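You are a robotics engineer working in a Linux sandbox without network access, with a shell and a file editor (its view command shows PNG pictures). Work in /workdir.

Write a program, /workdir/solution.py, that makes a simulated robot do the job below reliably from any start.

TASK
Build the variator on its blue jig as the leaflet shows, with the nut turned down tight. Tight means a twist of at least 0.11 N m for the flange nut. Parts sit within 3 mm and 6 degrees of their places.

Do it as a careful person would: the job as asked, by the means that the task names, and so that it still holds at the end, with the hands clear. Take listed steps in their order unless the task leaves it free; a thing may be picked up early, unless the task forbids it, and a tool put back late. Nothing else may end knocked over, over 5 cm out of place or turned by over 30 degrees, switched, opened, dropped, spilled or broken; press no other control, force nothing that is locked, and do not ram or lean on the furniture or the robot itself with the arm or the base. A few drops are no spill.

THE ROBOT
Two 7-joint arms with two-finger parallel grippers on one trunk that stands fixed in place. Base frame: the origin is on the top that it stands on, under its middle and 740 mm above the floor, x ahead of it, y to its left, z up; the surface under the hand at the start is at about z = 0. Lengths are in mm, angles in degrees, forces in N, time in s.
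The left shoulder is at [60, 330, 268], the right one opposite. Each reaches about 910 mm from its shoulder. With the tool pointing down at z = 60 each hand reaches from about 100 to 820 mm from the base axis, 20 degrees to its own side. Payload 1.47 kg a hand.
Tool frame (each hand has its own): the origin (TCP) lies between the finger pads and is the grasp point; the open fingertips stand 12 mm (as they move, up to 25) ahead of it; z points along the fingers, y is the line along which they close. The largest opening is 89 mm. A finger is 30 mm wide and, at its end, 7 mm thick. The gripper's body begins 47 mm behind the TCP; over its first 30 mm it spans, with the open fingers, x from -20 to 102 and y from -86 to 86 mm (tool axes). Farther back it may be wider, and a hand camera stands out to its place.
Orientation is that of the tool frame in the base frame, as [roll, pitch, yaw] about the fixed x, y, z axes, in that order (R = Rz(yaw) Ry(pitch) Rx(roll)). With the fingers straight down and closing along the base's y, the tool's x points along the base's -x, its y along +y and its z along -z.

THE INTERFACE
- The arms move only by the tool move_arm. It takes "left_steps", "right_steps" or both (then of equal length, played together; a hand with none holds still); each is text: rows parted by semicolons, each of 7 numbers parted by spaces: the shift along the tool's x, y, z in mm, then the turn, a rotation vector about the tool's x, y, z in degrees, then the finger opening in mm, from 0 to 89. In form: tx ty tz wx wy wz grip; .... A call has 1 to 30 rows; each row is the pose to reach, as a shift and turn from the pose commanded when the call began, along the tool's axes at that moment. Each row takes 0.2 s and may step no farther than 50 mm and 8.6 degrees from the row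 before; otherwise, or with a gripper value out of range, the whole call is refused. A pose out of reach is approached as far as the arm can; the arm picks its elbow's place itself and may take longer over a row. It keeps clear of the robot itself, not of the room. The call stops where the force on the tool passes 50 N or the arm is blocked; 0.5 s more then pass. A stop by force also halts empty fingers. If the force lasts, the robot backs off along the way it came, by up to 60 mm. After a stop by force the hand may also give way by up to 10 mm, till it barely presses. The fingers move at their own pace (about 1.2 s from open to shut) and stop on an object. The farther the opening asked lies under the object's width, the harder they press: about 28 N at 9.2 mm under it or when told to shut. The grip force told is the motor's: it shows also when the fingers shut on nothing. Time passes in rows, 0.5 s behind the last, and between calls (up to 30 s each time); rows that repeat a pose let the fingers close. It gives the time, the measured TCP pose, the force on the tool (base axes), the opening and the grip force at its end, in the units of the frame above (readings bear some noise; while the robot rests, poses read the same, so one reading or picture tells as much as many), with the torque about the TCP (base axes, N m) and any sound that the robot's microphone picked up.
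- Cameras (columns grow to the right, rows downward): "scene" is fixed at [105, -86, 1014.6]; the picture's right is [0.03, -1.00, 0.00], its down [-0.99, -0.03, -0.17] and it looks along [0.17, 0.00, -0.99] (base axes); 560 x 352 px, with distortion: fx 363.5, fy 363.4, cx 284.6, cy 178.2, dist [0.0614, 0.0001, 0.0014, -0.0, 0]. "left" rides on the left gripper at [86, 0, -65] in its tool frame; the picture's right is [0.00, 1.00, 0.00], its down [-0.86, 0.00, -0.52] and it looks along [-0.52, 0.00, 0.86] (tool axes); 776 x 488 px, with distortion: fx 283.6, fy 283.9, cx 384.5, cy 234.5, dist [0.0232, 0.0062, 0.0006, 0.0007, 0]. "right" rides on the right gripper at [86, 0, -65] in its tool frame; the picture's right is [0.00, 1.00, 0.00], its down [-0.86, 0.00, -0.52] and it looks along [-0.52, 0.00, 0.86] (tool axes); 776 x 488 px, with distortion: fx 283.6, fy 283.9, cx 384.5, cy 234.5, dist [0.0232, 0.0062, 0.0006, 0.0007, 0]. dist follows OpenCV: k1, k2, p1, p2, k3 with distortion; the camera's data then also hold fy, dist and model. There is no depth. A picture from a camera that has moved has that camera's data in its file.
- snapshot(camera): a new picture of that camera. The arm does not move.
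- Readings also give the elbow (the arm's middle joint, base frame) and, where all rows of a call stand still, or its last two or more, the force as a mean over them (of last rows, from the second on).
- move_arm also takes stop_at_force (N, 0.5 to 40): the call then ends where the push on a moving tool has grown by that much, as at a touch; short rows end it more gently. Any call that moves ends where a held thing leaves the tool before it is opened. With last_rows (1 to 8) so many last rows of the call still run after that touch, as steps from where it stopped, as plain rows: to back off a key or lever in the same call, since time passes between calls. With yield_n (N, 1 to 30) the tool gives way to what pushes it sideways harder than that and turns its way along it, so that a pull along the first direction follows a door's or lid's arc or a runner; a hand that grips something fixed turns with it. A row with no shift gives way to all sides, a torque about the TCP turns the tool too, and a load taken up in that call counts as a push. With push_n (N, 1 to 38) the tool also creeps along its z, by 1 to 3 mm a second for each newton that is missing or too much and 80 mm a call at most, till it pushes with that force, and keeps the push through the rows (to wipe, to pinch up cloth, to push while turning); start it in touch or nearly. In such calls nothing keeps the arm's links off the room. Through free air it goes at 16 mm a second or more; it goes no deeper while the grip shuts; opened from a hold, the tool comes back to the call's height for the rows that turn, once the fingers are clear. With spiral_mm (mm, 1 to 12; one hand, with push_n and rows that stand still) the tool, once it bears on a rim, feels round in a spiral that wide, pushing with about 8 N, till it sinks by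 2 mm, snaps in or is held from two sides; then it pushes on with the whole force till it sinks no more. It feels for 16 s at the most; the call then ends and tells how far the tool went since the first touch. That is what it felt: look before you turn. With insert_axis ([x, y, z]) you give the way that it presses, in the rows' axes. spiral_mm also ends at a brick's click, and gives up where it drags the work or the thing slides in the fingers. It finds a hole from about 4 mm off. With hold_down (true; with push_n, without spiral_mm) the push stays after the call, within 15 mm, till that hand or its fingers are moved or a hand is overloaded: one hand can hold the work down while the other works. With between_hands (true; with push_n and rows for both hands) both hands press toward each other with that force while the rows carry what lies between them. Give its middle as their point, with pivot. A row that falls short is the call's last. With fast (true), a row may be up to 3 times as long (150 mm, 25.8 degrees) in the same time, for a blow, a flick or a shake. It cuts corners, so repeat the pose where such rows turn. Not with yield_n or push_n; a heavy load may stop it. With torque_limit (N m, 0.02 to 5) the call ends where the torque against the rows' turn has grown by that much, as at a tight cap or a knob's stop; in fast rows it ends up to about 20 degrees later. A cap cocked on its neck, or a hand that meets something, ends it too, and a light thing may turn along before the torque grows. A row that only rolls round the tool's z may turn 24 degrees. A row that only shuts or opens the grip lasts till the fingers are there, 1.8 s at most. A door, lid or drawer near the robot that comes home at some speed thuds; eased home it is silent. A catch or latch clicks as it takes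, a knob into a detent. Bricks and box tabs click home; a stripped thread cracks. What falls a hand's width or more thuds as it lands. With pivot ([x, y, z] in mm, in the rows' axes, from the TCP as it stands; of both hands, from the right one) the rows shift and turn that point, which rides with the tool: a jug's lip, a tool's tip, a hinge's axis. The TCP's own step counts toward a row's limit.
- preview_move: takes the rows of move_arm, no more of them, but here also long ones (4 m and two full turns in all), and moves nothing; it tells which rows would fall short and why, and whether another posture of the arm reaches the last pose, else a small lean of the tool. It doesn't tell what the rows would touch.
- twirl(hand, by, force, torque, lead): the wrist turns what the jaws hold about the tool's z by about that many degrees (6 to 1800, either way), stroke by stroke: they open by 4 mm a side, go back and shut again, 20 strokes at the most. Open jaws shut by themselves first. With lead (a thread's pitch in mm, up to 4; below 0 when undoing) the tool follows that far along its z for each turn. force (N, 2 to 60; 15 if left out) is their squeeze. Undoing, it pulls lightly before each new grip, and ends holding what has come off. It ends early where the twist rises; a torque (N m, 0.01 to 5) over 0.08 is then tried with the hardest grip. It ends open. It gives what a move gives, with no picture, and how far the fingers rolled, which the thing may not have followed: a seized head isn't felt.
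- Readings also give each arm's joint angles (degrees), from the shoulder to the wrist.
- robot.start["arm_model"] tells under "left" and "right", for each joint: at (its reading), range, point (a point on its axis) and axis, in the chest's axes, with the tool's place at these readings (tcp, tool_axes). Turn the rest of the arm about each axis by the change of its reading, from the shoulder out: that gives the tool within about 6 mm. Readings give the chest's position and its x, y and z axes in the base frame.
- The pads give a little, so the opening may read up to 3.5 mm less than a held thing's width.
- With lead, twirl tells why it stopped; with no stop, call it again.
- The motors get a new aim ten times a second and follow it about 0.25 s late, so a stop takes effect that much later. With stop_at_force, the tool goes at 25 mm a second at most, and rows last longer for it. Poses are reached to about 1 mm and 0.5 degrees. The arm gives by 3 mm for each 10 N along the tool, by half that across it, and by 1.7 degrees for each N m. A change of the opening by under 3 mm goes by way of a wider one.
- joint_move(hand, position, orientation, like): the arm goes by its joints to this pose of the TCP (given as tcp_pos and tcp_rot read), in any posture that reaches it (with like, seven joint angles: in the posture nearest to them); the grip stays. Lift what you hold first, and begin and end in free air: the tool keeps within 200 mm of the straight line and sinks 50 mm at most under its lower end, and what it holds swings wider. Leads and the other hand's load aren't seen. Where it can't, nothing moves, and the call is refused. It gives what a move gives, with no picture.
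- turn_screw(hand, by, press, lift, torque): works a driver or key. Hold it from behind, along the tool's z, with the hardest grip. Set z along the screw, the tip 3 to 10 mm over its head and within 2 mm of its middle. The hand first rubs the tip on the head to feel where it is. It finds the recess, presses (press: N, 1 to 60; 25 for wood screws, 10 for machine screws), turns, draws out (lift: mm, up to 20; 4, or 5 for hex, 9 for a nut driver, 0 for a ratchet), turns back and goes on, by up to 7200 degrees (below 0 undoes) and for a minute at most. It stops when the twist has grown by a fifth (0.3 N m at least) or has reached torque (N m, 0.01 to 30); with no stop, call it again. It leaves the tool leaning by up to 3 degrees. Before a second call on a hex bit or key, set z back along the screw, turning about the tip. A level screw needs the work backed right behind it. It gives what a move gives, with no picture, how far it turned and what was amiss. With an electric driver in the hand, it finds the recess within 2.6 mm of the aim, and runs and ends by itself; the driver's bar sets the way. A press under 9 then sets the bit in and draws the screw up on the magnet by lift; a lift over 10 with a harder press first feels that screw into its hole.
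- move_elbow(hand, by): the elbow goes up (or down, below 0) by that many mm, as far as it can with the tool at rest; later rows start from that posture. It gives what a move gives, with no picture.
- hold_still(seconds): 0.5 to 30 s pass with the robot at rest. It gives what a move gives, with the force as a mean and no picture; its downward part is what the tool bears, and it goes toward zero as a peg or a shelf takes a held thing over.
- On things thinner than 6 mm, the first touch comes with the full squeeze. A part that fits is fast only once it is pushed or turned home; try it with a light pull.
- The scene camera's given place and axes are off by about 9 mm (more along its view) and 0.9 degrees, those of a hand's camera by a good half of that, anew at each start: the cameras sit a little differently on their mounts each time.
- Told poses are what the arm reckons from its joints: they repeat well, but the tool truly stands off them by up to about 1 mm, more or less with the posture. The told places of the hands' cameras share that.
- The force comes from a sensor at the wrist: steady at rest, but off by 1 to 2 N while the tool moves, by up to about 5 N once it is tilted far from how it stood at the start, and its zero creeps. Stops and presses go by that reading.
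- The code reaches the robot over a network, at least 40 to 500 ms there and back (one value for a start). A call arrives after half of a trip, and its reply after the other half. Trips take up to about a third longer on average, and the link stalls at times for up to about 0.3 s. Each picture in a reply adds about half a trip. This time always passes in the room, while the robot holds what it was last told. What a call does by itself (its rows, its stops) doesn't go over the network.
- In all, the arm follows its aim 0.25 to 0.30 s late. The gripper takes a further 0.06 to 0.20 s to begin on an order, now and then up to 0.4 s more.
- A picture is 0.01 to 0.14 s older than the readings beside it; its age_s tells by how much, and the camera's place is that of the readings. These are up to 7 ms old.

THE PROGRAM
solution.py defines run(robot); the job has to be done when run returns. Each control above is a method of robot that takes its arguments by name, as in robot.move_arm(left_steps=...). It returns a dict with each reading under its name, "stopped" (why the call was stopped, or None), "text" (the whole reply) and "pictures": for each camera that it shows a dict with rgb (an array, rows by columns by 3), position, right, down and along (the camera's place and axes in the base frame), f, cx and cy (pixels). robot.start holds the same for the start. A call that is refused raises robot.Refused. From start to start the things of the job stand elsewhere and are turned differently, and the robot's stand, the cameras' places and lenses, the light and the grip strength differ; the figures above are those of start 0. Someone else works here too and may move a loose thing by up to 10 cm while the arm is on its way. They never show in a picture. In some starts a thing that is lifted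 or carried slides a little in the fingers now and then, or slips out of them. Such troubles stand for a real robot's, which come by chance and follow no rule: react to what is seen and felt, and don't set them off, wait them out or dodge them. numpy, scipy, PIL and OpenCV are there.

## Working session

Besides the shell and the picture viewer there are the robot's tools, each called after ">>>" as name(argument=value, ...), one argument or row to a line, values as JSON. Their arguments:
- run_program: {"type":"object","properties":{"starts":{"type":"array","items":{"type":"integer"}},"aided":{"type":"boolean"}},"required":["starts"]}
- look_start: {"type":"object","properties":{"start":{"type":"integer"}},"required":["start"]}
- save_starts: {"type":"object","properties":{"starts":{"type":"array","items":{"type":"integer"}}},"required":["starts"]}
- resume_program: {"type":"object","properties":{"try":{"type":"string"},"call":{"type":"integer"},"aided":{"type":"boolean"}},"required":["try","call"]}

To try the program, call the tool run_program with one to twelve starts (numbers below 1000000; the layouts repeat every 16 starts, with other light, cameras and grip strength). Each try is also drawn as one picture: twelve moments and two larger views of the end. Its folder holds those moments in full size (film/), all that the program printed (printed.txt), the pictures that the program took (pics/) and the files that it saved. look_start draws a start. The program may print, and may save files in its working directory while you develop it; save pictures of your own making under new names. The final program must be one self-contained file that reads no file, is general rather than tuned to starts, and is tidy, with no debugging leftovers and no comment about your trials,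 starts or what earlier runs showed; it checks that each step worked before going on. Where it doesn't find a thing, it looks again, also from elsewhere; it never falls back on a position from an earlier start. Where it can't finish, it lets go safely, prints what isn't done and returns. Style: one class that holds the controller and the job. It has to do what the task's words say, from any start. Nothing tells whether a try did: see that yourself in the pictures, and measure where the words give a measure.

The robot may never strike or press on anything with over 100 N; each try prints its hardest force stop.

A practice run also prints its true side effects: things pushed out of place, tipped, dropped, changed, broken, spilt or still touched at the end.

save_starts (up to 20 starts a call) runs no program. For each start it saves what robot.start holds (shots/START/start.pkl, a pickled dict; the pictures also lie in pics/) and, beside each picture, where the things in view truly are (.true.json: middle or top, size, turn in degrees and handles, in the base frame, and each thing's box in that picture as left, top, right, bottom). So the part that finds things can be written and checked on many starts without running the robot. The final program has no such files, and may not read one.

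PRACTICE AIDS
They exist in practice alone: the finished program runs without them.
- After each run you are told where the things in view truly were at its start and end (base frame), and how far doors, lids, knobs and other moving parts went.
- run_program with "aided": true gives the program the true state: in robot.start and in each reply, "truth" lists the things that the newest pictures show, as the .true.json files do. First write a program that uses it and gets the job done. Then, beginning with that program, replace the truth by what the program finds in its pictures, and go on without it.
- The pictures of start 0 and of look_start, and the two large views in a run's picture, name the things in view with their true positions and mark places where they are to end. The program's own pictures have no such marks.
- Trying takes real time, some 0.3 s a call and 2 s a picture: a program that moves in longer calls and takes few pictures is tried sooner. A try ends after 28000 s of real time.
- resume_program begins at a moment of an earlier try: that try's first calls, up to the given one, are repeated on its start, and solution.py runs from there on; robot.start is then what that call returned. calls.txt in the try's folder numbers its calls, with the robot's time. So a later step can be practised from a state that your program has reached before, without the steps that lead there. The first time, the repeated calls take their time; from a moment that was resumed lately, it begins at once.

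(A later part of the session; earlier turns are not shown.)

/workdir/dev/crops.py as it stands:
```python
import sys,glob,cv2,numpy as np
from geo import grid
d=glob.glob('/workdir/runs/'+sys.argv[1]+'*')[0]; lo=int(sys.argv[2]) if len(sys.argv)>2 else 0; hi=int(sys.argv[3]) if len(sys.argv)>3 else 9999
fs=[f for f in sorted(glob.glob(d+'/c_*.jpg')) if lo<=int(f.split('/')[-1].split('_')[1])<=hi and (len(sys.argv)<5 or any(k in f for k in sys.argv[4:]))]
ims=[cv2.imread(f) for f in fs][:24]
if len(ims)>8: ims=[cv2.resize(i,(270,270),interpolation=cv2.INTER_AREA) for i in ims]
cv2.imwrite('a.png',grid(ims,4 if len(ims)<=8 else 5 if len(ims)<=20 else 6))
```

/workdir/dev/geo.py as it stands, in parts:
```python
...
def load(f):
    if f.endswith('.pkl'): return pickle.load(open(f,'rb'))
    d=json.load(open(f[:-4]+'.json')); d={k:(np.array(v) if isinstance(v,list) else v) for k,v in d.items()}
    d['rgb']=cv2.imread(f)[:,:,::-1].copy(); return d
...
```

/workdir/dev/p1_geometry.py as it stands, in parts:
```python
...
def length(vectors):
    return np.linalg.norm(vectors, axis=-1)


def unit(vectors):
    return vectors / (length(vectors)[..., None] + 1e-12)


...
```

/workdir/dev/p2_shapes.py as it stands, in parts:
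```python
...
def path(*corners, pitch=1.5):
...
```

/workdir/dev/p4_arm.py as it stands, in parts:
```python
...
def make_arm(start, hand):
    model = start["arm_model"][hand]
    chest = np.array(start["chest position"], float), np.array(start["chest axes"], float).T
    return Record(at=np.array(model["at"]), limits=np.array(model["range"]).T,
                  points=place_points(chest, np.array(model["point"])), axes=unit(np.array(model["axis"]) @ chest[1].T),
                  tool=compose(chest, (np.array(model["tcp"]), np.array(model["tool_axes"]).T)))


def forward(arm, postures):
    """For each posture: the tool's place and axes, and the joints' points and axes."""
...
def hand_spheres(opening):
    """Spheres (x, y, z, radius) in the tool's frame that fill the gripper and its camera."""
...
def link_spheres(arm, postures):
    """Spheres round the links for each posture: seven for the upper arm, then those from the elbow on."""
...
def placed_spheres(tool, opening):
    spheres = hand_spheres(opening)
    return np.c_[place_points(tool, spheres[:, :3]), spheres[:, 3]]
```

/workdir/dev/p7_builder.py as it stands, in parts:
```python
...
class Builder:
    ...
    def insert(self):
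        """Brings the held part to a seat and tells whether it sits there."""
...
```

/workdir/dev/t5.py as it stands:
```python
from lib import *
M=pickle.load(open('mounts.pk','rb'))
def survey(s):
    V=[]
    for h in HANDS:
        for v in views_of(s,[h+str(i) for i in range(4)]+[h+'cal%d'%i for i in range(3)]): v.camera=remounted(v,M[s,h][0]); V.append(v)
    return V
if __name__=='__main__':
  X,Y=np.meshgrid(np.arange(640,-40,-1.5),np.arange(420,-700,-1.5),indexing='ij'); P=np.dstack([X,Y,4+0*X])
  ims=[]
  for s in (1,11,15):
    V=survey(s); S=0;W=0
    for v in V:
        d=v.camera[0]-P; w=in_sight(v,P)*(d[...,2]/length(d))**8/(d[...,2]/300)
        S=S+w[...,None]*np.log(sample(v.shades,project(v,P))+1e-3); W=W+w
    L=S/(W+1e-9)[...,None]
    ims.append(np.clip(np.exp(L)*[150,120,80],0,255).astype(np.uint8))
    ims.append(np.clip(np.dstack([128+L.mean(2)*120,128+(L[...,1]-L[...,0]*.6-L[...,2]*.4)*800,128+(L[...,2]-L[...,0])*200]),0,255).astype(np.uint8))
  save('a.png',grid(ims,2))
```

```bash
cd /workdir/dev; grep -n "" ../runs/013_start2/log.txt | tail -52 | cut -c1-200; python crops.py 013_start2 305 330
```

```text
325:288 509s mv left [380.12 39.66 36.58] [0.28 0.04 0.22] [-0.10 0.10 -0.30] 21.20 None
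326:289 510s mv left [380.12 39.66 36.58] [0.18 0.04 0.22] [0.20 -0.20 0.00] 12.40 None
327:290 512s mv left [380.12 39.66 132.16] [0.28 0.44 -0.16] [0.50 0.40 -0.50] 12.40 None
328:291 516s jm left [57 -1 0 135 0 46 -2] [42 -1 15 135 1 46 -3] None
329:292 516s hold [-0.34 -0.72 -0.27] [0.00 0.00 0.35] 0.54
330:292 516s base pulley [299.83 -44.90 22.08] [-0.81 -0.74 0.23] 61.30 0.88
331:292 516s base ramp [300.15 -45.75 45.06] [-0.35 -1.16 1.21] 60.94 0.78
332:292 516s notch [0.88 -0.40 22.98]
333:293 518s mv left [318.61 -77.55 131.89] [0.19 -0.05 0.01] [-0.10 0.30 -0.50] 12.40 None
334:294 521s mv left [318.61 -77.55 74.47] [0.19 -0.55 1.73] [-0.70 1.00 3.30] 12.40 None
335:294 521s short guide 0 0 -0.77
336:295 522s mv left [318.61 -77.55 74.47] [0.09 -0.05 0.53] [0.00 -0.90 1.90] 18.40 None
337:296 523s mv left [318.61 -77.55 90.47] [0.09 -0.05 0.23] [0.00 0.40 -0.40] 18.40 None
338:297 524s mv left [318.61 -77.55 120.50] [-0.01 -0.15 0.20] [0.00 0.20 0.10] 18.40 None
339:298 525s mv left [292.37 -34.99 120.50] [-0.17 0.29 -0.20] [-0.10 0.30 -0.10] 69.20 None
340:299 525s seated guide [320.38 -77.23 49.08] [1.12 -0.37 0.00] -59.59 0.61
341:299 525s checkpoint 11
342:299 525s PLAN guide seat_goals right 5.94 [367.28 -227.77 36.94] -159.58 -0.00
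343:300 528s mv right [400.00 -340.00 380.00] [-0.20 0.30 0.20] [-0.80 0.20 -0.20] 20.40 None
344:301 530s jm left [-15 -39 0 134 0 85 -15] [-14 -39 -0 134 -0 85 -14] None
345:302 532s jm right [18 -33 0 166 0 47 -2] [18 -33 0 166 0 48 -3] None
346:303 532s sight guide [367.15 -228.01 9.00] 22.29 0.55
347:304 533s mv right [367.15 -228.01 120.50] [0.15 0.21 -0.20] [-1.20 0.40 0.40] 20.40 None
348:305 536s mv right [367.15 -228.01 71.20] [-0.05 0.11 -0.10] [-0.40 0.40 0.00] 20.40 None
349:306 536s sight guide [367.00 -228.17 8.27] 21.80 0.56
350:307 537s mv right [367.00 -228.17 71.20] [-0.10 0.17 -0.10] [-0.70 0.30 -0.20] 20.40 None
351:308 539s mv right [367.00 -228.17 36.22] [-0.60 -0.33 -0.12] [-0.70 0.00 0.30] 20.40 None
352:309 541s mv right [367.00 -228.17 36.22] [0.30 0.07 -0.02] [-0.50 0.10 0.20] 12.00 None
353:310 543s mv right [367.00 -228.17 131.93] [-0.40 -0.33 -0.53] [-0.70 0.20 -0.20] 12.00 None
354:311 544s jm right [49 -15 0 149 0 45 -12] [48 -15 2 149 0 45 -12] None
355:312 544s hold [0.61 -0.54 0.62] [-0.00 0.00 1.79] 0.61
356:312 544s base pulley [299.04 -45.99 21.62] [-0.79 -1.09 -0.46] 60.79 0.84
357:312 544s base ramp [299.66 -45.08 44.63] [-0.49 0.67 -0.43] 60.35 0.75
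358:312 544s notch [1.10 -0.37 23.00]
359:313 546s mv right [317.77 -14.01 132.55] [-0.07 0.41 0.05] [-0.30 0.20 0.20] 12.00 None
360:314 549s mv right [317.77 -14.01 74.67] [0.13 0.41 1.23] [-0.50 0.70 2.40] 12.00 None
361:314 549s short guide 0 0 -1.27
362:315 551s mv right [317.77 -14.01 74.67] [-0.17 0.21 0.43] [-0.10 -0.20 1.10] 17.60 None
363:316 552s mv right [317.77 -14.01 90.67] [-0.47 -0.09 -0.17] [-0.80 0.50 -0.30] 17.60 None
364:317 553s mv right [317.77 -14.01 120.50] [-0.37 0.21 -0.30] [-0.50 0.20 0.00] 17.60 None
365:318 554s mv right [294.75 -58.39 120.50] [0.15 -0.01 -0.10] [-0.60 -0.10 0.00] 70.40 None
366:319 554s seated guide [316.89 -13.00 48.62] [-0.41 0.35 0.00] 59.40 0.48
367:319 554s checkpoint 12
368:319 554s PLAN guide seat_goals right 13.62 [480.28 -95.01 36.94] -42.59 -0.00
369:320 556s mv right [294.75 -58.39 120.50] [-0.35 0.19 -0.50] [-0.60 0.20 -0.20] 21.20 None
370:321 559s jm right [23 14 0 118 -0 48 -115] [24 14 -1 118 0 48 -115] None
371:322 559s sight guide [481.39 -94.81 9.00] 138.84 0.41
372:323 560s mv right [524.46 -135.61 120.50] [-0.46 0.51 -0.40] [-0.70 0.20 0.10] 21.20 None
373:323 560s SEEK guide 1
374:324 564s jm right [29 -10 0 145 0 30 -0] [28 -10 2 145 1 30 -1] None
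375:326 567s jm right [33 6 0 119 -18 57 104] [25 6 8 119 -19 57 105] None
376:327 567s SEEK guide 2 [345.10 -98.64 14.00] [-0.13 -0.99 0.00] 0.61
```

View /workdir/dev/a.png

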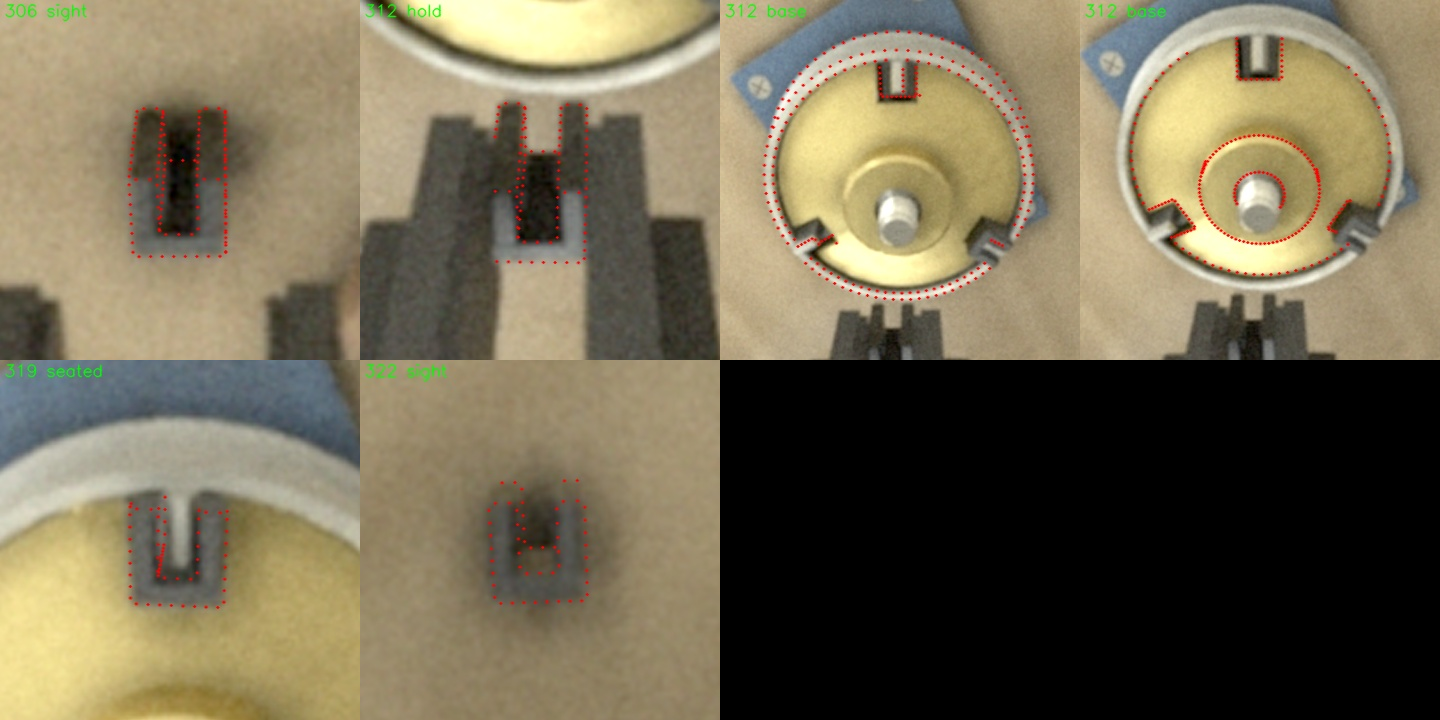

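```bash
cd /workdir/dev; awk '$1>=20 && $1<=95' ../runs/013_start2/log.txt | grep -v " jm " | cut -c1-170; python crops.py 013_start2 20 95
```

```text
32 71s checkpoint 0
32 71s PLAN roller table_goals left 5.43 [336.33 6.44 47.16] 151.29 -25.00
33 93s mv left [299.50 -45.50 135.00] [0.70 -0.20 -0.20] [0.00 0.60 -0.80] 22.80 None
35 95s sight roller [338.42 4.99 17.00] 153.19 0.76
36 96s mv left [336.01 6.21 124.45] [0.29 0.69 -0.05] [-0.10 0.50 -0.60] 22.80 None
37 99s mv left [336.01 6.21 83.44] [0.19 0.39 -0.14] [-0.10 0.30 -0.30] 22.80 None
38 99s sight roller [338.74 4.94 16.68] 152.68 0.72
39 100s mv left [336.34 6.18 83.44] [0.06 -0.58 0.06] [0.10 0.40 -0.70] 22.80 None
40 102s mv left [336.34 6.18 46.85] [-0.04 0.52 0.05] [0.20 0.10 -0.50] 22.80 None
41 104s mv left [336.34 6.18 46.85] [-0.24 0.62 -0.05] [0.20 0.10 -0.10] 14.00 None
42 106s mv left [336.34 6.18 134.10] [-0.54 0.32 -0.10] [0.20 0.20 -0.10] 14.00 None
44 108s mv left [414.33 124.50 132.64] [-0.03 0.10 -0.34] [0.30 0.20 -0.50] 14.00 None
45 110s mv left [414.33 124.50 49.64] [0.27 -0.20 -0.24] [0.20 0.20 0.00] 14.00 None
46 111s mv left [414.33 124.50 37.80] [0.47 0.30 -0.00] [0.20 0.50 0.30] 14.00 stopped in row 1 (left hand): the force on the tool changed by as much as was asked; the co
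47 113s mv left [414.33 124.50 37.80] [0.47 0.30 -0.00] [0.40 0.20 -0.30] 22.00 None
48 114s mv left [414.33 124.50 53.80] [-0.33 0.60 -0.60] [0.00 0.00 -0.50] 22.00 None
49 116s mv left [414.33 124.50 120.50] [-0.33 0.40 -0.30] [0.20 0.30 -0.40] 22.00 None
49 116s PLAN spacer seat_goals right 8.73 [162.64 147.86 25.84] -105.00 -0.00
50 119s mv right [400.00 -340.00 380.00] [0.30 0.30 -0.20] [-0.40 -0.10 0.60] 42.80 None
53 124s sight spacer [162.56 146.96 3.00] 0.00 0.70
54 125s mv right [162.56 146.96 120.50] [0.24 -0.16 -0.50] [-0.50 -0.10 0.60] 42.80 None
55 128s mv right [162.56 146.96 59.50] [0.24 -0.06 -0.30] [-0.80 0.10 0.70] 42.80 None
56 128s sight spacer [162.43 146.81 2.34] 0.00 0.73
57 130s mv right [162.43 146.81 59.50] [0.27 0.09 -0.10] [-0.60 0.00 0.60] 42.80 None
58 132s mv right [162.43 146.81 25.17] [-0.13 -0.51 -0.07] [-0.60 -0.20 0.20] 42.80 None
59 133s mv right [162.43 146.81 25.17] [-0.23 -0.31 -0.07] [-0.20 -0.10 0.50] 21.60 None
59 133s MISSED 21.60
60 134s mv right [162.43 146.81 25.17] [-0.23 -0.31 -0.17] [-0.30 -0.20 0.40] 41.60 None
61 135s mv right [162.43 146.81 41.17] [-0.03 -0.21 -0.27] [-0.90 -0.40 -0.30] 41.60 None
62 137s mv right [162.43 146.81 120.50] [-0.03 -0.41 -0.70] [-0.70 -0.30 -0.10] 41.60 None
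62 137s PLAN spacer seat_goals right 8.18 [162.43 146.81 25.17] 165.00 -0.00
63 139s mv right [162.43 146.81 120.50] [0.17 -0.11 0.00] [-0.70 -0.10 0.70] 42.80 None
63 139s NO WAY right [104.48 162.34 120.50] 0
65 142s sight spacer [156.01 142.00 2.34] 0.00 0.03
66 143s mv right [133.46 154.57 120.50] [0.14 -0.47 0.00] [-0.40 0.00 0.00] 42.80 None
66 143s SEEK spacer 1 [74.06 173.44 3.00] [0.00 0.00 1.00] 0.78
66 143s PLAN spacer table_goals left 31.29 [74.06 174.11 29.47] 90.00 20.00
67 148s mv left [330.00 400.00 330.00] [-0.20 -0.30 -0.10] [0.10 0.10 -0.20] 42.80 None
70 154s sight spacer [73.72 174.01 3.00] 0.00 0.82
71 156s mv left [73.72 174.68 124.09] [0.28 0.42 0.01] [0.00 -0.10 -0.10] 42.80 None
72 159s mv left [73.72 174.68 63.09] [-0.02 0.22 0.01] [-0.30 0.30 -0.10] 42.80 None
73 159s sight spacer [73.71 175.45 1.31] 0.00 0.79
74 160s mv left [73.71 176.12 63.09] [-0.41 -0.12 0.21] [0.10 0.30 -0.50] 42.80 None
75 162s mv left [73.71 176.12 27.78] [-0.21 0.38 0.02] [0.00 0.00 -0.60] 43.20 None
76 164s mv left [73.71 176.12 27.78] [-0.51 0.08 0.52] [-0.60 1.20 3.90] 33.50 None
77 166s mv left [73.71 176.12 124.99] [0.09 -0.52 0.11] [-0.20 -0.10 -0.60] 33.50 None
79 169s mv left [203.75 44.50 124.99] [-0.05 -0.10 -0.39] [-0.40 0.10 -0.40] 33.50 None
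80 170s mv left [203.75 44.50 41.99] [0.45 -0.30 -0.29] [-0.20 0.50 -0.30] 33.50 None
81 172s mv left [203.75 44.50 28.60] [-0.05 0.00 -0.00] [0.00 0.40 -0.40] 33.50 stopped in row 1 (left hand): the force on the tool changed by as much as was asked; the c
82 173s mv left [203.75 44.50 28.60] [-0.05 0.00 -0.10] [-0.10 0.70 -0.40] 41.60 None
83 174s mv left [203.75 44.50 44.60] [0.25 0.40 -0.40] [0.00 0.50 -0.40] 41.60 None
84 175s mv left [203.75 44.50 124.09] [0.05 0.30 -0.59] [0.30 0.40 -0.40] 41.60 None
84 175s PLAN spacer seat_goals left 3.23 [204.35 44.50 25.84] 135.00 -0.00
85 178s mv left [203.75 44.50 124.09] [0.05 0.40 -0.39] [0.00 0.30 -0.20] 42.40 None
87 179s sight spacer [206.39 45.01 3.00] 90.00 0.62
88 181s mv left [206.39 45.01 120.50] [0.81 0.29 -0.70] [-0.10 0.10 -0.20] 42.40 None
89 184s mv left [206.39 45.01 59.50] [0.21 0.89 0.20] [0.20 0.00 -0.50] 42.40 None
90 184s sight spacer [205.69 44.85 1.94] 90.00 0.63
91 185s mv left [205.69 44.85 59.50] [0.01 -0.15 -0.20] [0.50 0.10 -0.10] 42.40 None
92 188s mv left [205.69 44.85 24.78] [0.01 -0.05 0.12] [0.10 0.20 -0.20] 42.40 None
93 189s mv left [205.69 44.85 24.78] [0.01 -0.05 0.32] [-0.30 0.50 0.30] 33.50 None
94 191s mv left [205.69 44.85 121.16] [0.11 0.65 0.44] [-0.20 0.30 -0.20] 33.50 None
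```

View /workdir/dev/a.png

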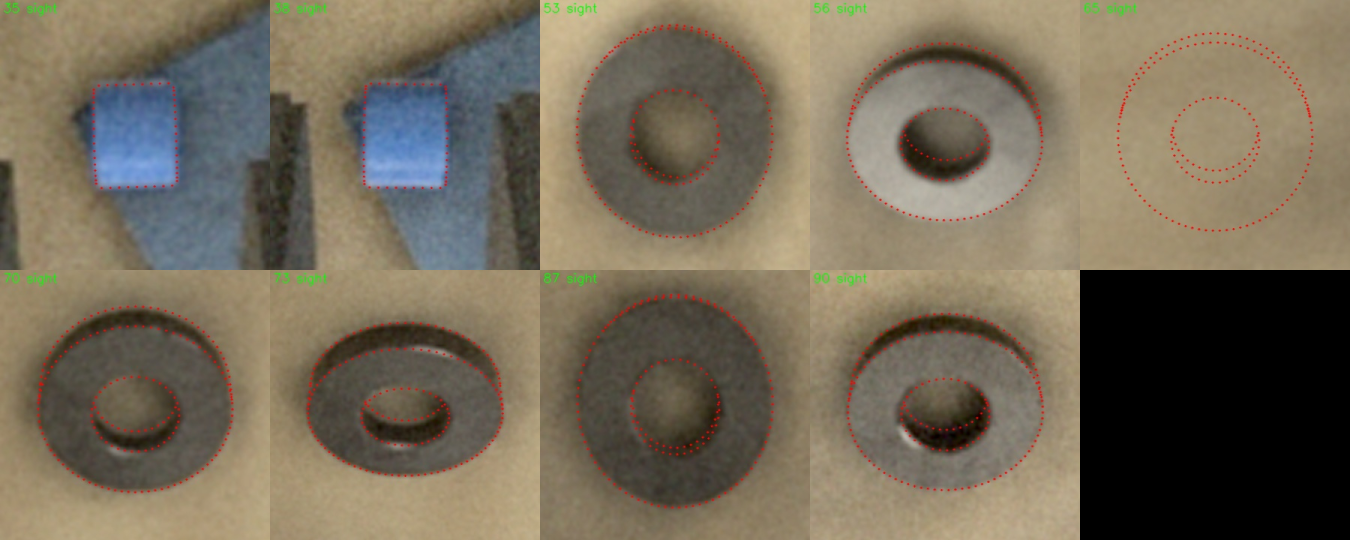

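```bash
cd /workdir/dev; awk '$1>=165 && $1<=215' ../runs/013_start8/log.txt | grep -v " mv " | cut -c1-170; echo; awk '$1>=205 && $1<=213' ../runs/013_start2/log.txt | cut -c1-170;  sed -n '176,182p' ../runs/013_start8/calls.txt | cut -c1-300
```

```text
166 281s seated roller [278.03 -30.66 37.30] [-0.09 -0.36 0.00] 143.47 0.71
166 281s checkpoint 7
166 281s PLAN roller seat_goals right 44.68 [43.33 -149.91 39.16] 91.79 -25.00
168 285s jm right [134 -36 -40 159 -17 76 -159] [132 -34 -38 159 -16 76 -161] None
169 285s sight roller [44.31 -154.72 15.00] 90.99 0.86
172 288s sight roller [44.44 -153.82 10.56] 90.87 0.84
176 295s REFUSED right [55 2 0 130 -12 71 158] it found no way there; nothing moved
176 295s REFUSED right [75 2 -20 130 -11 71 158] it found no way there; nothing moved
176 295s REFUSED right [94 3 -40 130 -10 70 157] it found no way there; nothing moved
176 295s REFUSED right [35 3 20 130 -13 71 159] it found no way there; nothing moved
176 295s REFUSED right [119 5 -65 130 -8 70 154] it found no way there; nothing moved
176 295s NO WAY right [296.70 -70.35 133.43] 6
177 298s jm right [46 3 0 129 10 72 -162] [56 3 -11 129 10 72 -163] None
178 298s hold [0.26 -0.69 0.24] [-0.00 -0.00 0.27] 0.54
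178 298s base pulley [299.35 -46.77 22.08] [-0.31 -0.18 -0.22] 53.76 0.74
180 302s short roller 0 0 -0.55
185 306s seated roller [274.98 -55.64 37.08] [0.35 2.01 0.00] -157.27 0.74
185 306s checkpoint 8
185 306s PLAN roller seat_goals left 48.63 [50.84 -108.94 33.84] 56.26 15.00
187 312s jm right [-2 -26 0 117 -0 89 -2] [-1 -26 -0 116 0 89 -2] None
187 312s NO WAY left [84.17 -59.05 123.51] 0
187 312s NO WAY left [67.51 -84.00 123.51] 0
187 312s REFUSED left [57 15 40 119 -18 65 -17] it found no way there; nothing moved
187 312s REFUSED left [35 25 65 118 -31 69 -7] it found no way there; nothing moved
187 312s NO WAY left [50.84 -108.94 123.51] 2
187 312s PLAN roller table_goals left 15.55 [66.85 -98.81 30.10] 146.26 20.00
189 316s jm left [63 11 20 122 13 62 42] [62 11 21 122 12 62 42] None
190 316s sight roller [57.18 -91.35 3.00] 56.63 0.81
193 320s sight roller [58.30 -92.11 5.08] 57.09 0.73
195 324s BLOCKED [0.85 -0.42 2.52]
196 325s PLAN roller table_goals left 38.80 [64.95 -96.41 25.72] -32.91 -45.00
198 331s jm left [57 27 20 106 21 84 -145] [54 27 23 106 20 83 -144] None
199 331s sight roller [60.89 -92.94 11.08] 54.34 0.82
202 334s sight roller [60.91 -93.20 11.04] 55.26 0.81
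206 341s REFUSED left [54 8 12 117 -16 93 -2] it found no way there; nothing moved
207 346s jm left [50 6 14 118 -15 69 35] [46 6 17 118 -15 70 35] None
208 349s jm left [53 -2 20 143 -42 69 144] [48 -2 24 144 -42 69 144] None
214 356s PLAN roller seat_goals left 11.94 [288.79 90.37 38.84] 134.83 -10.00

205 368s mv right [322.13 -369.39 124.45] [-0.13 -0.01 -0.45] [-0.50 0.10 0.00] 23.20 None
206 370s mv right [322.13 -369.39 75.44] [-0.33 -0.01 0.06] [-0.80 0.20 0.30] 23.20 None
207 370s sight roller [321.10 -371.94 8.93] 64.56 0.70
208 372s mv right [322.26 -369.50 75.44] [0.54 0.40 -0.14] [-0.30 0.60 -0.20] 23.20 None
209 374s mv right [322.26 -369.50 39.09] [0.14 0.30 -0.59] [-0.80 0.10 0.60] 23.20 None
210 375s mv right [322.26 -369.50 39.09] [-0.06 0.30 -0.59] [-0.50 0.20 0.40] 14.00 None
211 377s mv right [322.26 -369.50 133.56] [-0.36 0.40 -0.06] [-0.90 -0.10 0.00] 14.00 None
211 377s REFUSED right [41 -5 0 140 28 58 -128] it found no way there; nothing moved
211 377s REFUSED right [21 -5 20 140 30 58 -130] it found no way there; nothing moved
212 382s jm right [62 -5 -20 140 26 57 -127] [33 -39 -4 179 -2 16 -2] stopped (right hand): the arm was blocked (forearm on something outside); the commanded pose is now 
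213 386s jm right [1 -6 40 139 32 59 -131] [3 -6 38 139 32 59 -131] None
176 294.6 s move_arm
177 297.5 s joint_move
178 297.5 s snapshot
179 298.5 s move_arm
180 301.5 s move_arm
181 302.8 s move_arm
182 303.8 s move_arm
```

```bash
cd /workdir/dev; cat t7.py lib.py | head -120; python - <<'E'
import pickle
s=pickle.load(open('/workdir/shots/0/start.pkl','rb'))
print(s['arm_model']['right']['range'], s['arm_model']['left']['range'])
E
```

```text
from lib import *
from t5 import survey
import time
np.set_printoptions(suppress=True,precision=2,linewidth=190)
NAMES={'spacer ring':'spacer','pulley bush':'bush','pulley half':'pulley','ramp plate':'ramp','roller weight':'roller','slide guide':'guide','thick washer':'washer','flange nut':'nut','grooved batten':'batten','variator leaflet':'leaflet'}
def truth(V):
    T={}
    for v in V:
        for t in v.truth:
            if t['name'] in NAMES: T[(NAMES[t['name']],)+tuple(t['centre'])]=t
    return [(k[0],np.array(k[1:]),t) for k,t in T.items()]
if __name__=='__main__':
  M=pickle.load(open('mounts.pk','rb')); R={}
  for s in range(16):
    V=survey(s); T=truth(V); t=time.time(); O,W=overhead(V,10); t=time.time()-t
    L,U,Y=colour_marks(O); L0=L-surroundings(L,120)
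    F=cv2.GaussianBlur(np.dstack([L0,U,Y]),(0,0),3)
    for k,c,tt in T:
        if k=='roller' and c[2]>12: k='roller_hi'
        if k=='ramp': c=c+[26,0,0]
        if k=='leaflet': c=c+[-91,0,0]
        R.setdefault(k,[]).append(map_value(F,c))
    j=M[s,'right'][1][0]
    R.setdefault('plate',[]).extend(map_value(F,j+np.array([[0,40,0],[0,-40,0],[30,0,0]])))
    R.setdefault('wall',[]).append(map_value(F,j+[0,-525,0]))
    P=np.c_[np.random.uniform(20,480,300),np.random.uniform(-480,200,300),np.zeros(300)]
    ok=(apart(P,j)>85)&(apart(P,(60,-330))>70)&(apart(P,(0,0))>70)
    for k,c,tt in T: ok&=apart(P,c)>{'batten':125,'pulley':60,'ramp':52}.get(k,25)
    R.setdefault('wood',[]).extend(map_value(F,P[ok]))
    print(s,len(T),round(t,2),end='; ')
  print()
  for k,v in R.items(): print(k.ljust(10),*[np.percentile(np.array(v)[:,i],[0,2,50,98,100]) for i in range(3)])
import glob,pickle,json,os
_d=os.path.dirname(os.path.abspath(__file__))
for _f in sorted(glob.glob(_d+'/p[0-9]_*.py')): exec(compile(open(_f).read(),_f,'exec'))
from geo import gam,save,grid,load
def dview(d,hand=None,opening=89):
    tool=None
    if hand and 'tcp' in d: tool=(np.array(d['tcp'][hand][0],float),Rotation.from_euler('xyz',d['tcp'][hand][1],degrees=True).as_matrix())
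    return make_view(d,hand,tool,opening)
def overlay(view,items,c,half,n=400,g=0.7,others=()):
    u0,v0=project(view,np.array(c,float)); s=n/2/(half*view.focal[0]/((np.array(c)-view.camera[0])@view.camera[1][:,2]))
    M=np.array([[s,0,n/2-s*u0],[0,s,n/2-s*v0]])
    im=gam(cv2.warpAffine(view.rgb,M,(n,n),flags=cv2.INTER_CUBIC),g).copy()
    for kind,pose in items:
        pts,_=visible_edges(view,kind,pose,others)
        for u,v in project(view,place_points(pose,pts)):
            cv2.circle(im,(int((s*(u-u0)+n/2)*16),int((s*(v-v0)+n/2)*16)),16,(255,0,0),-1,cv2.LINE_AA,4)
    return im
def rundir(s): return glob.glob(f'/workdir/runs/00[78]_start{s}')[0]
def views_of(s,names):
    out=[]
    for n in names:
        d=load(f'{rundir(s)}/{n}.pkl'); v=dview(d,d['hand']); v.truth=d['truth']; out.append(v)
    return out
[[-175.0, 175.0], [-116.0, 118.0], [-175.0, 175.0], [-3.0, 181.0], [-175.0, 175.0], [-95.0, 178.0], [-175.0, 175.0]] [[-175.0, 175.0], [-116.0, 118.0], [-175.0, 175.0], [-3.0, 181.0], [-175.0, 175.0], [-95.0, 178.0], [-175.0, 175.0]]
```

```bash
cd /workdir/dev; grep -h "stopped" ../runs/013_*/log.txt | grep " jm " | cut -c1-300; awk '$1>=200 && $1<=204' ../runs/013_start2/log.txt | cut -c1-170; cat > /tmp/a.py <<'E'
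import sys; sys.path.insert(0,'/workdir/dev')
from lib import *
np.set_printoptions(suppress=True,precision=0,linewidth=190)
s=pickle.load(open('/workdir/shots/2/start.pkl','rb')); arm=make_arm(s,'right')
q=np.array([[33,-39,-4,179,-2,16,-2.]])
t,R,P,A=forward(arm,q); print(t,R.round(2)*100,P,sep='\n'); print(link_spheres(arm,q)[0])
E
python /tmp/a.py; ls ../runs/013_start2/ ../runs/013_start2/film | head -40
```

```text
188 378s jm right [62 -5 -20 140 26 57 -127] [20 -51 -19 181 -35 28 30] stopped (right hand): the arm was blocked (forearm on something outside); the commanded pose is now the measured one
212 382s jm right [62 -5 -20 140 26 57 -127] [33 -39 -4 179 -2 16 -2] stopped (right hand): the arm was blocked (forearm on something outside); the commanded pose is now the measured one
200 357s seated roller [300.03 -18.55 36.62] [2.03 -0.76 0.00] 87.77 0.70
200 357s checkpoint 6
200 357s PLAN roller seat_goals right 15.34 [321.60 -369.22 39.16] 65.98 -25.00
201 360s mv right [299.68 -20.44 124.45] [0.52 -0.36 -0.35] [-0.70 0.20 0.00] 23.20 None
202 364s jm right [33 -22 -6 158 5 49 55] [31 -22 -4 158 6 50 54] None
203 366s jm right [8 -21 0 157 -24 61 137] [6 -22 2 157 -24 60 136] None
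204 366s sight roller [321.03 -371.85 9.00] 65.97 0.75
[[ 322. -172.  121.]]
[[[ 77.  55.  34.]
  [ 50. -84.  23.]
  [ 41.  -1. -91.]]]
[[[  60. -330.  268.]
  [  60. -330.  268.]
  [ -95. -431.  496.]
  [ -59. -411.  529.]
  [ 179. -264.  316.]
  [ 179. -264.  316.]
  [ 271. -206.  258.]]]
[[  19. -267.  268.   55.]
 [ 101. -393.  268.   55.]
 [ -24. -319.  348.   58.]
 [  36. -411.  348.   58.]
 [ -56. -388.  427.   58.]
 [ -40. -413.  427.   58.]
 [ -95. -431.  496.   58.]
 [ -59. -411.  529.   60.]
 [ -93. -351.  532.   60.]
 [ -24. -472.  525.   60.]
 [ -41. -318.  485.   55.]
 [  29. -440.  479.   55.]
 [  10. -296.  442.   55.]
 [  72. -403.  437.   55.]
 [ 103. -311.  384.   58.]
 [ 150. -217.  317.   50.]
 [ 208. -311.  315.   50.]
 [ 179. -264.  316.   50.]
 [ 241. -227.  340.   50.]
 [ 258. -215.  295.   50.]]
../runs/013_start2/:
c_0035_001_sight.jpg
c_0038_002_sight.jpg
c_0053_003_sight.jpg
c_0056_004_sight.jpg
c_0065_005_sight.jpg
c_0070_006_sight.jpg
c_0073_007_sight.jpg
c_0087_008_sight.jpg
c_0090_009_sight.jpg
c_0096_010_hold.jpg
c_0096_011_base.jpg
c_0103_012_seated.jpg
c_0106_013_sight.jpg
c_0109_014_sight.jpg
c_0115_015_hold.jpg
c_0115_016_base.jpg
c_0122_017_seated.jpg
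c_0125_018_sight.jpg
c_0128_019_sight.jpg
c_0134_020_hold.jpg
c_0134_021_base.jpg
c_0141_022_seated.jpg
c_0144_023_sight.jpg
c_0147_024_sight.jpg
c_0153_025_hold.jpg
c_0153_026_base.jpg
c_0160_027_seated.jpg
c_0164_028_sight.jpg
c_0167_029_sight.jpg
c_0173_030_hold.jpg
c_0173_031_base.jpg
c_0180_032_seated.jpg
c_0183_033_sight.jpg
c_0186_034_sight.jpg
c_0193_035_hold.jpg
c_0193_036_base.jpg
c_0200_037_seated.jpg
c_0204_038_sight.jpg
c_0207_039_sight.jpg
```

View /workdir/runs/013_start2/film.png

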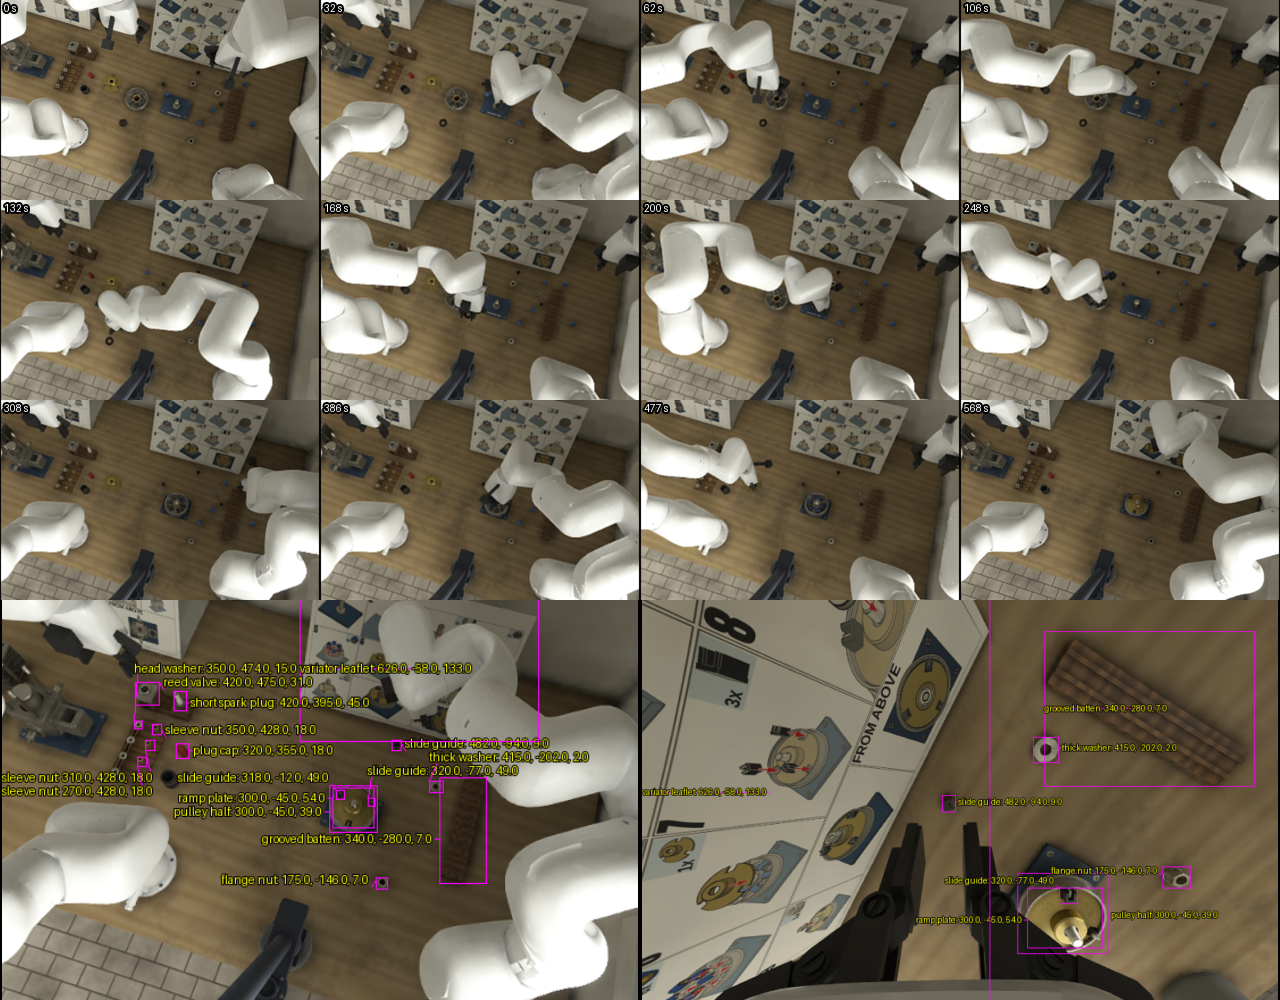

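```bash
cd /workdir/dev; cat > jm.py <<'E'
import re,glob,sys,numpy as np
np.set_printoptions(suppress=True,precision=0,linewidth=190)
rows=[]
for f in sorted(glob.glob('../runs/%s/log.txt'%sys.argv[1])):
    last={}; t0=0
    calls={int(l.split()[0]):float(l.split()[1]) for l in open(f.replace('log.txt','calls.txt')) if l.split()[0].isdigit()}
    for l in open(f):
        w=l.split(); n=int(w[0])
        if w[2] in('jm','REFUSED'):
            q=[np.array(x.split(),float) for x in re.findall(r'\[([^\]]*)\]',l)]
            if w[3] in last:
                d=q[0]-last[w[3]]; dt=calls.get(n,0)-calls.get(n-1,0)
                rows.append((abs(d).max(),w[2],dt,'blocked' in l,last[w[3]],q[0],f[8:20],n))
            if w[2]=='jm': last[w[3]]=q[1]
rows.sort(key=lambda r:r[0])
for r in rows:
    if r[0]>170 or r[1]!='jm' or r[2]>1.6+r[0]/45: print('%.0f %s %.1f'%r[:3],*r[3:])
E
python jm.py '013*'
```

```text
15 jm 2.2 False [ 44.   3.   1. 133.   0.  45.  -0.] [ 59.  -6.   0. 143.  -0.  43.  14.] 013_start8/l 42
19 jm 2.2 False [ 35.  -6.  -0. 144.  -0.  43.   5.] [ 54. -24.   0. 155.  -0.  49.  24.] 013_start8/l 62
25 jm 2.2 False [ 75.   2.   9. 134.  -0.  44.   2.] [ 53. -23.   0. 155.  -0.  47.  24.] 013_start8/l 81
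26 jm 2.5 False [ 50.  11.  -2. 123.   1.  47. -12.] [ 59.  -9.   0. 142.   0.  48.  14.] 013_start2/l 114
27 jm 2.3 False [ 39.  18.   1. 113.  -0.  49. -41.] [ 57.  -1.   0. 135.   0.  46. -14.] 013_start8/l 263
35 jm 2.5 False [  40.  -33.   -1.  148.   11.   75. -134.] [  57.    2.    0.  131.   -0.   47. -120.] 013_start10/ 27
40 jm 2.6 False [ 27. -19.   2. 156.   1.  43.   8.] [ 67.   9.   0. 123.  -0.  48.  32.] 013_start0/l 217
50 jm 2.9 False [  40.  -33.   -1.  148.   11.   75. -134.] [  63.   17.    0.  111.   -0.   52. -120.] 013_start0/l 26
52 jm 4.0 False [ 37. -40.  -0. 169.   0.  51.  -4.] [ -2. -26.   0. 117.   0.  89.  -2.] 013_start0/l 326
53 jm 3.0 False [  9. -28.   1. 162.   0.  46.  19.] [ 62.  -6.   0. 141.  -0.  45.  34.] 013_start10/ 228
66 REFUSED 4.0 False [-14. -39.  -1. 134.  -0.  85. -14.] [ 35.  25.  65. 118. -31.  69.  -7.] 013_start8/l 187
71 REFUSED 4.0 False [-14. -39.  -1. 134.  -0.  85. -14.] [ 57.  15.  40. 119. -18.  65. -17.] 013_start8/l 187
76 jm 3.3 False [ 74.  14.   2. 118.  -0.  48.  30.] [ -2. -26.   0. 117.  -0.  89.  -2.] 013_start10/ 81
107 jm 5.0 False [  53.  -10.   -3.  145.   -1.   46. -119.] [-29. -28.  20. 116.   9.  90. -12.] 013_start8/l 17
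108 jm 5.3 False [  51.  -11.   -1.  146.   -0.   45. -120.] [-29. -28.  20. 116.   9.  90. -12.] 013_start10/ 18
109 REFUSED 2.3 False [ 63.   9.   3. 123.  -1.  48.  32.] [101.  14. -20. 119.   7.  48. 141.] 013_start0/l 226
109 jm 5.1 False [  49.  -10.   -0.  145.    0.   46. -120.] [-29. -28.  20. 116.   9.  90. -11.] 013_start2/l 18
112 jm 4.6 False [ 63.   9.   3. 123.  -1.  48.  32.] [ 80.   9.   0. 125.  -0.  46. 144.] 013_start0/l 227
114 REFUSED 2.3 False [ 63.   9.   3. 123.  -1.  48.  32.] [ 82.  13.   0. 119.  -0.  48. 146.] 013_start0/l 226
117 jm 5.6 False [  19.  -27.   20.  157.   12.   48. -129.] [-29. -28.  20. 116.   9.  90. -12.] 013_start0/l 17
119 REFUSED 2.3 False [ 63.   9.   3. 123.  -1.  48.  32.] [ 63.  14.  20. 119.  -7.  48. 151.] 013_start0/l 226
124 REFUSED 2.3 False [ 63.   9.   3. 123.  -1.  48.  32.] [ 44.  17.  40. 119. -15.  49. 156.] 013_start0/l 226
136 jm 4.7 False [ -78.   -8.   61.  141.   10.   44. -145.] [ 49. -14.   0. 149.  -0.  45.  -9.] 013_start10/ 267
142 REFUSED 2.0 False [  54.   27.   23.  106.   20.   83. -144.] [ 54.   8.  12. 117. -16.  93.  -2.] 013_start8/l 206
179 jm 5.1 False [  54.   27.   23.  106.   20.   83. -144.] [ 50.   6.  14. 118. -15.  69.  35.] 013_start8/l 207
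187 jm 4.4 False [ 62.  11.  21. 122.  12.  62.  42.] [  57.   27.   20.  106.   21.   84. -145.] 013_start8/l 198
192 jm 4.6 False [ 59.  -2.   5. 137.   0.  45.  65.] [  36.    7.    0.  127.    0.   46. -127.] 013_start2/l 282
219 jm 3.5 True [  1. -39.   2. 172. -34.  41.  92.] [  62.   -5.  -20.  140.   26.   57. -127.] 013_start10/ 188
220 REFUSED 2.2 False [  1. -39.   2. 172. -34.  41.  92.] [  42.   -5.    0.  140.   28.   58. -128.] 013_start10/ 187
222 REFUSED 2.2 False [  1. -39.   2. 172. -34.  41.  92.] [  21.   -5.   20.  139.   30.   58. -130.] 013_start10/ 187
263 jm 5.0 True [  6. -22.   2. 157. -24.  60. 136.] [  62.   -5.  -20.  140.   26.   57. -127.] 013_start2/l 212
264 jm 6.7 False [  10.  -41.   17.  151.   19.   82. -153.] [ 19. -27.  20. 157.  12.  49. 111.] 013_start0/l 11
264 REFUSED 2.1 False [  6. -22.   2. 157. -24.  60. 136.] [  41.   -5.    0.  140.   28.   58. -128.] 013_start2/l 211
266 REFUSED 2.1 False [  6. -22.   2. 157. -24.  60. 136.] [  21.   -5.   20.  140.   30.   58. -130.] 013_start2/l 211
269 jm 6.2 False [-15. -12.   2. 149.   1.  43. 129.] [  35.  -21.    0.  155.    0.   46. -140.] 013_start0/l 275
286 jm 6.9 False [ 59.  10.  -1. 106.  -8.  77. 151.] [  39.  -33.    0.  148.   12.   75. -135.] 013_start0/l 24
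286 jm 6.8 False [ 58.  10.  -0. 106.  -8.  78. 151.] [  39.  -33.    0.  148.   12.   75. -135.] 013_start10/ 25
286 jm 6.6 False [ 60.   9.  -2. 106.  -8.  77. 151.] [  39.  -33.    0.  148.   12.   75. -135.] 013_start2/l 25
287 jm 6.4 False [ 54.   9.   4. 106.  -9.  77. 152.] [  39.  -33.    0.  148.   12.   75. -135.] 013_start8/l 24
289 jm 6.6 False [-41. -34.  20. 163.   6.  74. 164.] [  61.   -6.  -20.  141.   27.   56. -125.] 013_start8/l 158
290 REFUSED 2.0 False [-41. -34.  20. 163.   6.  74. 164.] [  41.   -5.    0.  141.   29.   57. -126.] 013_start8/l 157
292 REFUSED 2.0 False [-41. -34.  20. 163.   6.  74. 164.] [  21.   -6.   20.  140.   31.   57. -128.] 013_start8/l 157
297 jm 7.1 False [ 46. -10.   2. 129. -10.  72. 142.] [   6.  -42.   20.  151.   21.   83. -155.] 013_start10/ 9
297 jm 6.6 False [ 46. -10.   2. 129. -10.  73. 142.] [   6.  -42.   20.  151.   21.   83. -155.] 013_start8/l 8
315 REFUSED 1.9 False [ 132.  -34.  -38.  159.  -16.   76. -161.] [119.   5. -65. 130.  -8.  70. 154.] 013_start8/l 176
318 REFUSED 1.9 False [ 132.  -34.  -38.  159.  -16.   76. -161.] [ 94.   3. -40. 130. -10.  70. 157.] 013_start8/l 176
319 REFUSED 1.9 False [ 132.  -34.  -38.  159.  -16.   76. -161.] [ 55.   2.   0. 130. -12.  71. 158.] 013_start8/l 176
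319 REFUSED 1.9 False [ 132.  -34.  -38.  159.  -16.   76. -161.] [ 75.   2. -20. 130. -11.  71. 158.] 013_start8/l 176
320 REFUSED 1.9 False [ 132.  -34.  -38.  159.  -16.   76. -161.] [ 35.   3.  20. 130. -13.  71. 159.] 013_start8/l 176
```

```bash
cd /workdir/dev; cat > /tmp/a.py <<'E'
import sys; sys.path.insert(0,'/workdir/dev')
from lib import *
np.set_printoptions(suppress=True,precision=0,linewidth=190)
s=pickle.load(open('/workdir/shots/2/start.pkl','rb'))
C=[('right',[6,-22,2,157,-24,60,136],[41,-5,0,140,28,58,-128],'REF'),('right',[6,-22,2,157,-24,60,136],[62,-5,-20,140,26,57,-127],'detour'),
('right',[1,-39,2,172,-34,41,92],[42,-5,0,140,28,58,-128],'REF'),('right',[-41,-34,20,163,6,74,164],[41,-5,0,141,29,57,-126],'REF'),('right',[-41,-34,20,163,6,74,164],[61,-6,-20,141,27,56,-125],'ok'),
('right',[33,-39,-4,179,-2,16,-2],[1,-6,40,139,32,59,-131],'ok'),
('right',[132,-34,-38,159,-16,76,-161],[55,2,0,130,-12,71,158],'REF'),('right',[132,-34,-38,159,-16,76,-161],[46,3,0,129,10,72,-162],'ok'),
('left',[54,27,23,106,20,83,-144],[54,8,12,117,-16,93,-2],'REF'),('left',[54,27,23,106,20,83,-144],[50,6,14,118,-15,69,35],'ok'),
('left',[63,9,3,123,-1,48,32],[82,13,0,119,0,48,146],'REF'),('left',[63,9,3,123,-1,48,32],[80,9,0,125,0,46,144],'ok'),
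('left',[-14,-39,-1,134,0,85,-14],[57,15,40,119,-18,65,-17],'REF'),('left',[-14,-39,-1,134,0,85,-14],[63,11,20,122,13,62,42],'ok'),
('right',[46,-10,2,129,-10,72,142],[6,-42,20,151,21,83,-155],'ok')]
for h,a,b,r in C:
    arm=make_arm(s,h); q=np.linspace(a,b,41); t,R,P,A=forward(arm,q)
    d=unit(t[-1]-t[0]); u=np.clip((t-t[0])@d,0,length(t[-1]-t[0])); dev=length(t-t[0]-u[:,None]*d)
    S=np.array([placed_spheres((x,y),30) for x,y in zip(t,R)]); L=link_spheres(arm,q)
    cam=S[:,[k for k in range(S.shape[1]) if hand_spheres(30)[k,0]>40]]
    g=(length(cam[:,:,None,:3]-L[:,None,:17,:3])-cam[:,:,None,3]-L[:,None,:17,3]).min((1,2))
    print(h,r.ljust(6),t[0],t[-1],'dev %.0f sink %.0f rise %.0f selfgap %.0f (%.0f..%.0f) tilt %.0f'%(dev.max(),min(t[0,2],t[-1,2])-t[:,2].min(),t[:,2].max()-max(t[0,2],t[-1,2]),g.min(),g[0],g[-1],np.degrees(np.arccos(-R[:,2,2])).max()), 'cam',S[-1,-6,:3])
E
python /tmp/a.py
```

```text
right REF    [ 324. -368.  125.] [277. -36. 133.] dev 26 sink 6 rise 0 selfgap 70 (70..71) tilt 25 cam [240.  -7. 232.]
right detour [ 324. -368.  125.] [274. -33. 132.] dev 27 sink 7 rise 0 selfgap 70 (70..71) tilt 25 cam [236.  -5. 230.]
right REF    [ 336. -379.  129.] [272. -33. 133.] dev 33 sink 2 rise 0 selfgap 71 (82..71) tilt 25 cam [234.  -4. 232.]
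right REF    [ 208. -403.  123.] [274. -37. 129.] dev 67 sink 0 rise 4 selfgap 55 (55..71) tilt 26 cam [240.  -6. 227.]
right ok     [ 208. -403.  123.] [278. -36. 134.] dev 67 sink 0 rise 5 selfgap 55 (55..72) tilt 25 cam [242.  -6. 232.]
right ok     [ 322. -172.  121.] [280. -30. 135.] dev 17 sink 2 rise 0 selfgap 71 (122..71) tilt 25 cam [242.  -2. 233.]
right REF    [  44. -151.  124.] [294. -72. 134.] dev 35 sink 0 rise 18 selfgap 36 (36..71) tilt 26 cam [ 282. -117.  232.]
right ok     [  44. -151.  124.] [274. -56. 132.] dev 33 sink 0 rise 18 selfgap 36 (36..71) tilt 26 cam [228. -67. 231.]
left REF    [ 65. -99. 125.] [256.  55. 184.] dev 14 sink 0 rise 0 selfgap 70 (70..122) tilt 45 cam [274. -53. 183.]
left ok     [ 65. -99. 125.] [295. -37. 175.] dev 18 sink 1 rise 0 selfgap 70 (70..110) tilt 45 cam [ 352. -110.  232.]
left REF    [ 257. -108.  131.] [ 129. -165.  123.] dev 5 sink 0 rise 0 selfgap 70 (111..70) tilt nan cam [173. -92. 192.]
left ok     [ 257. -108.  131.] [ 142. -137.  120.] dev 4 sink 0 rise 0 selfgap 70 (111..70) tilt nan cam [185. -64. 189.]
left REF    [331. 402. 329.] [  50. -105.  121.] dev 169 sink 0 rise 0 selfgap 117 (118..117) tilt 18 cam [ -12. -184.  165.]
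left ok     [331. 402. 329.] [ 64. -98. 122.] dev 160 sink 0 rise 0 selfgap 106 (118..106) tilt 20 cam [ 146. -161.  157.]
right ok     [333. -82. 214.] [ 238. -182.  215.] dev 14 sink 0 rise 11 selfgap 70 (70..70) tilt 15 cam [ 176. -164.  303.]/tmp/a.py:19: RuntimeWarning: invalid value encountered in arccos
  print(h,r.ljust(6),t[0],t[-1],'dev %.0f sink %.0f rise %.0f selfgap %.0f (%.0f..%.0f) tilt %.0f'%(dev.max(),min(t[0,2],t[-1,2])-t[:,2].min(),t[:,2].max()-max(t[0,2],t[-1,2]),g.min(),g[0],g[-1],np.degrees(np.arccos(-R[:,2,2])).max()), 'cam',S[-1,-6,:3])
```

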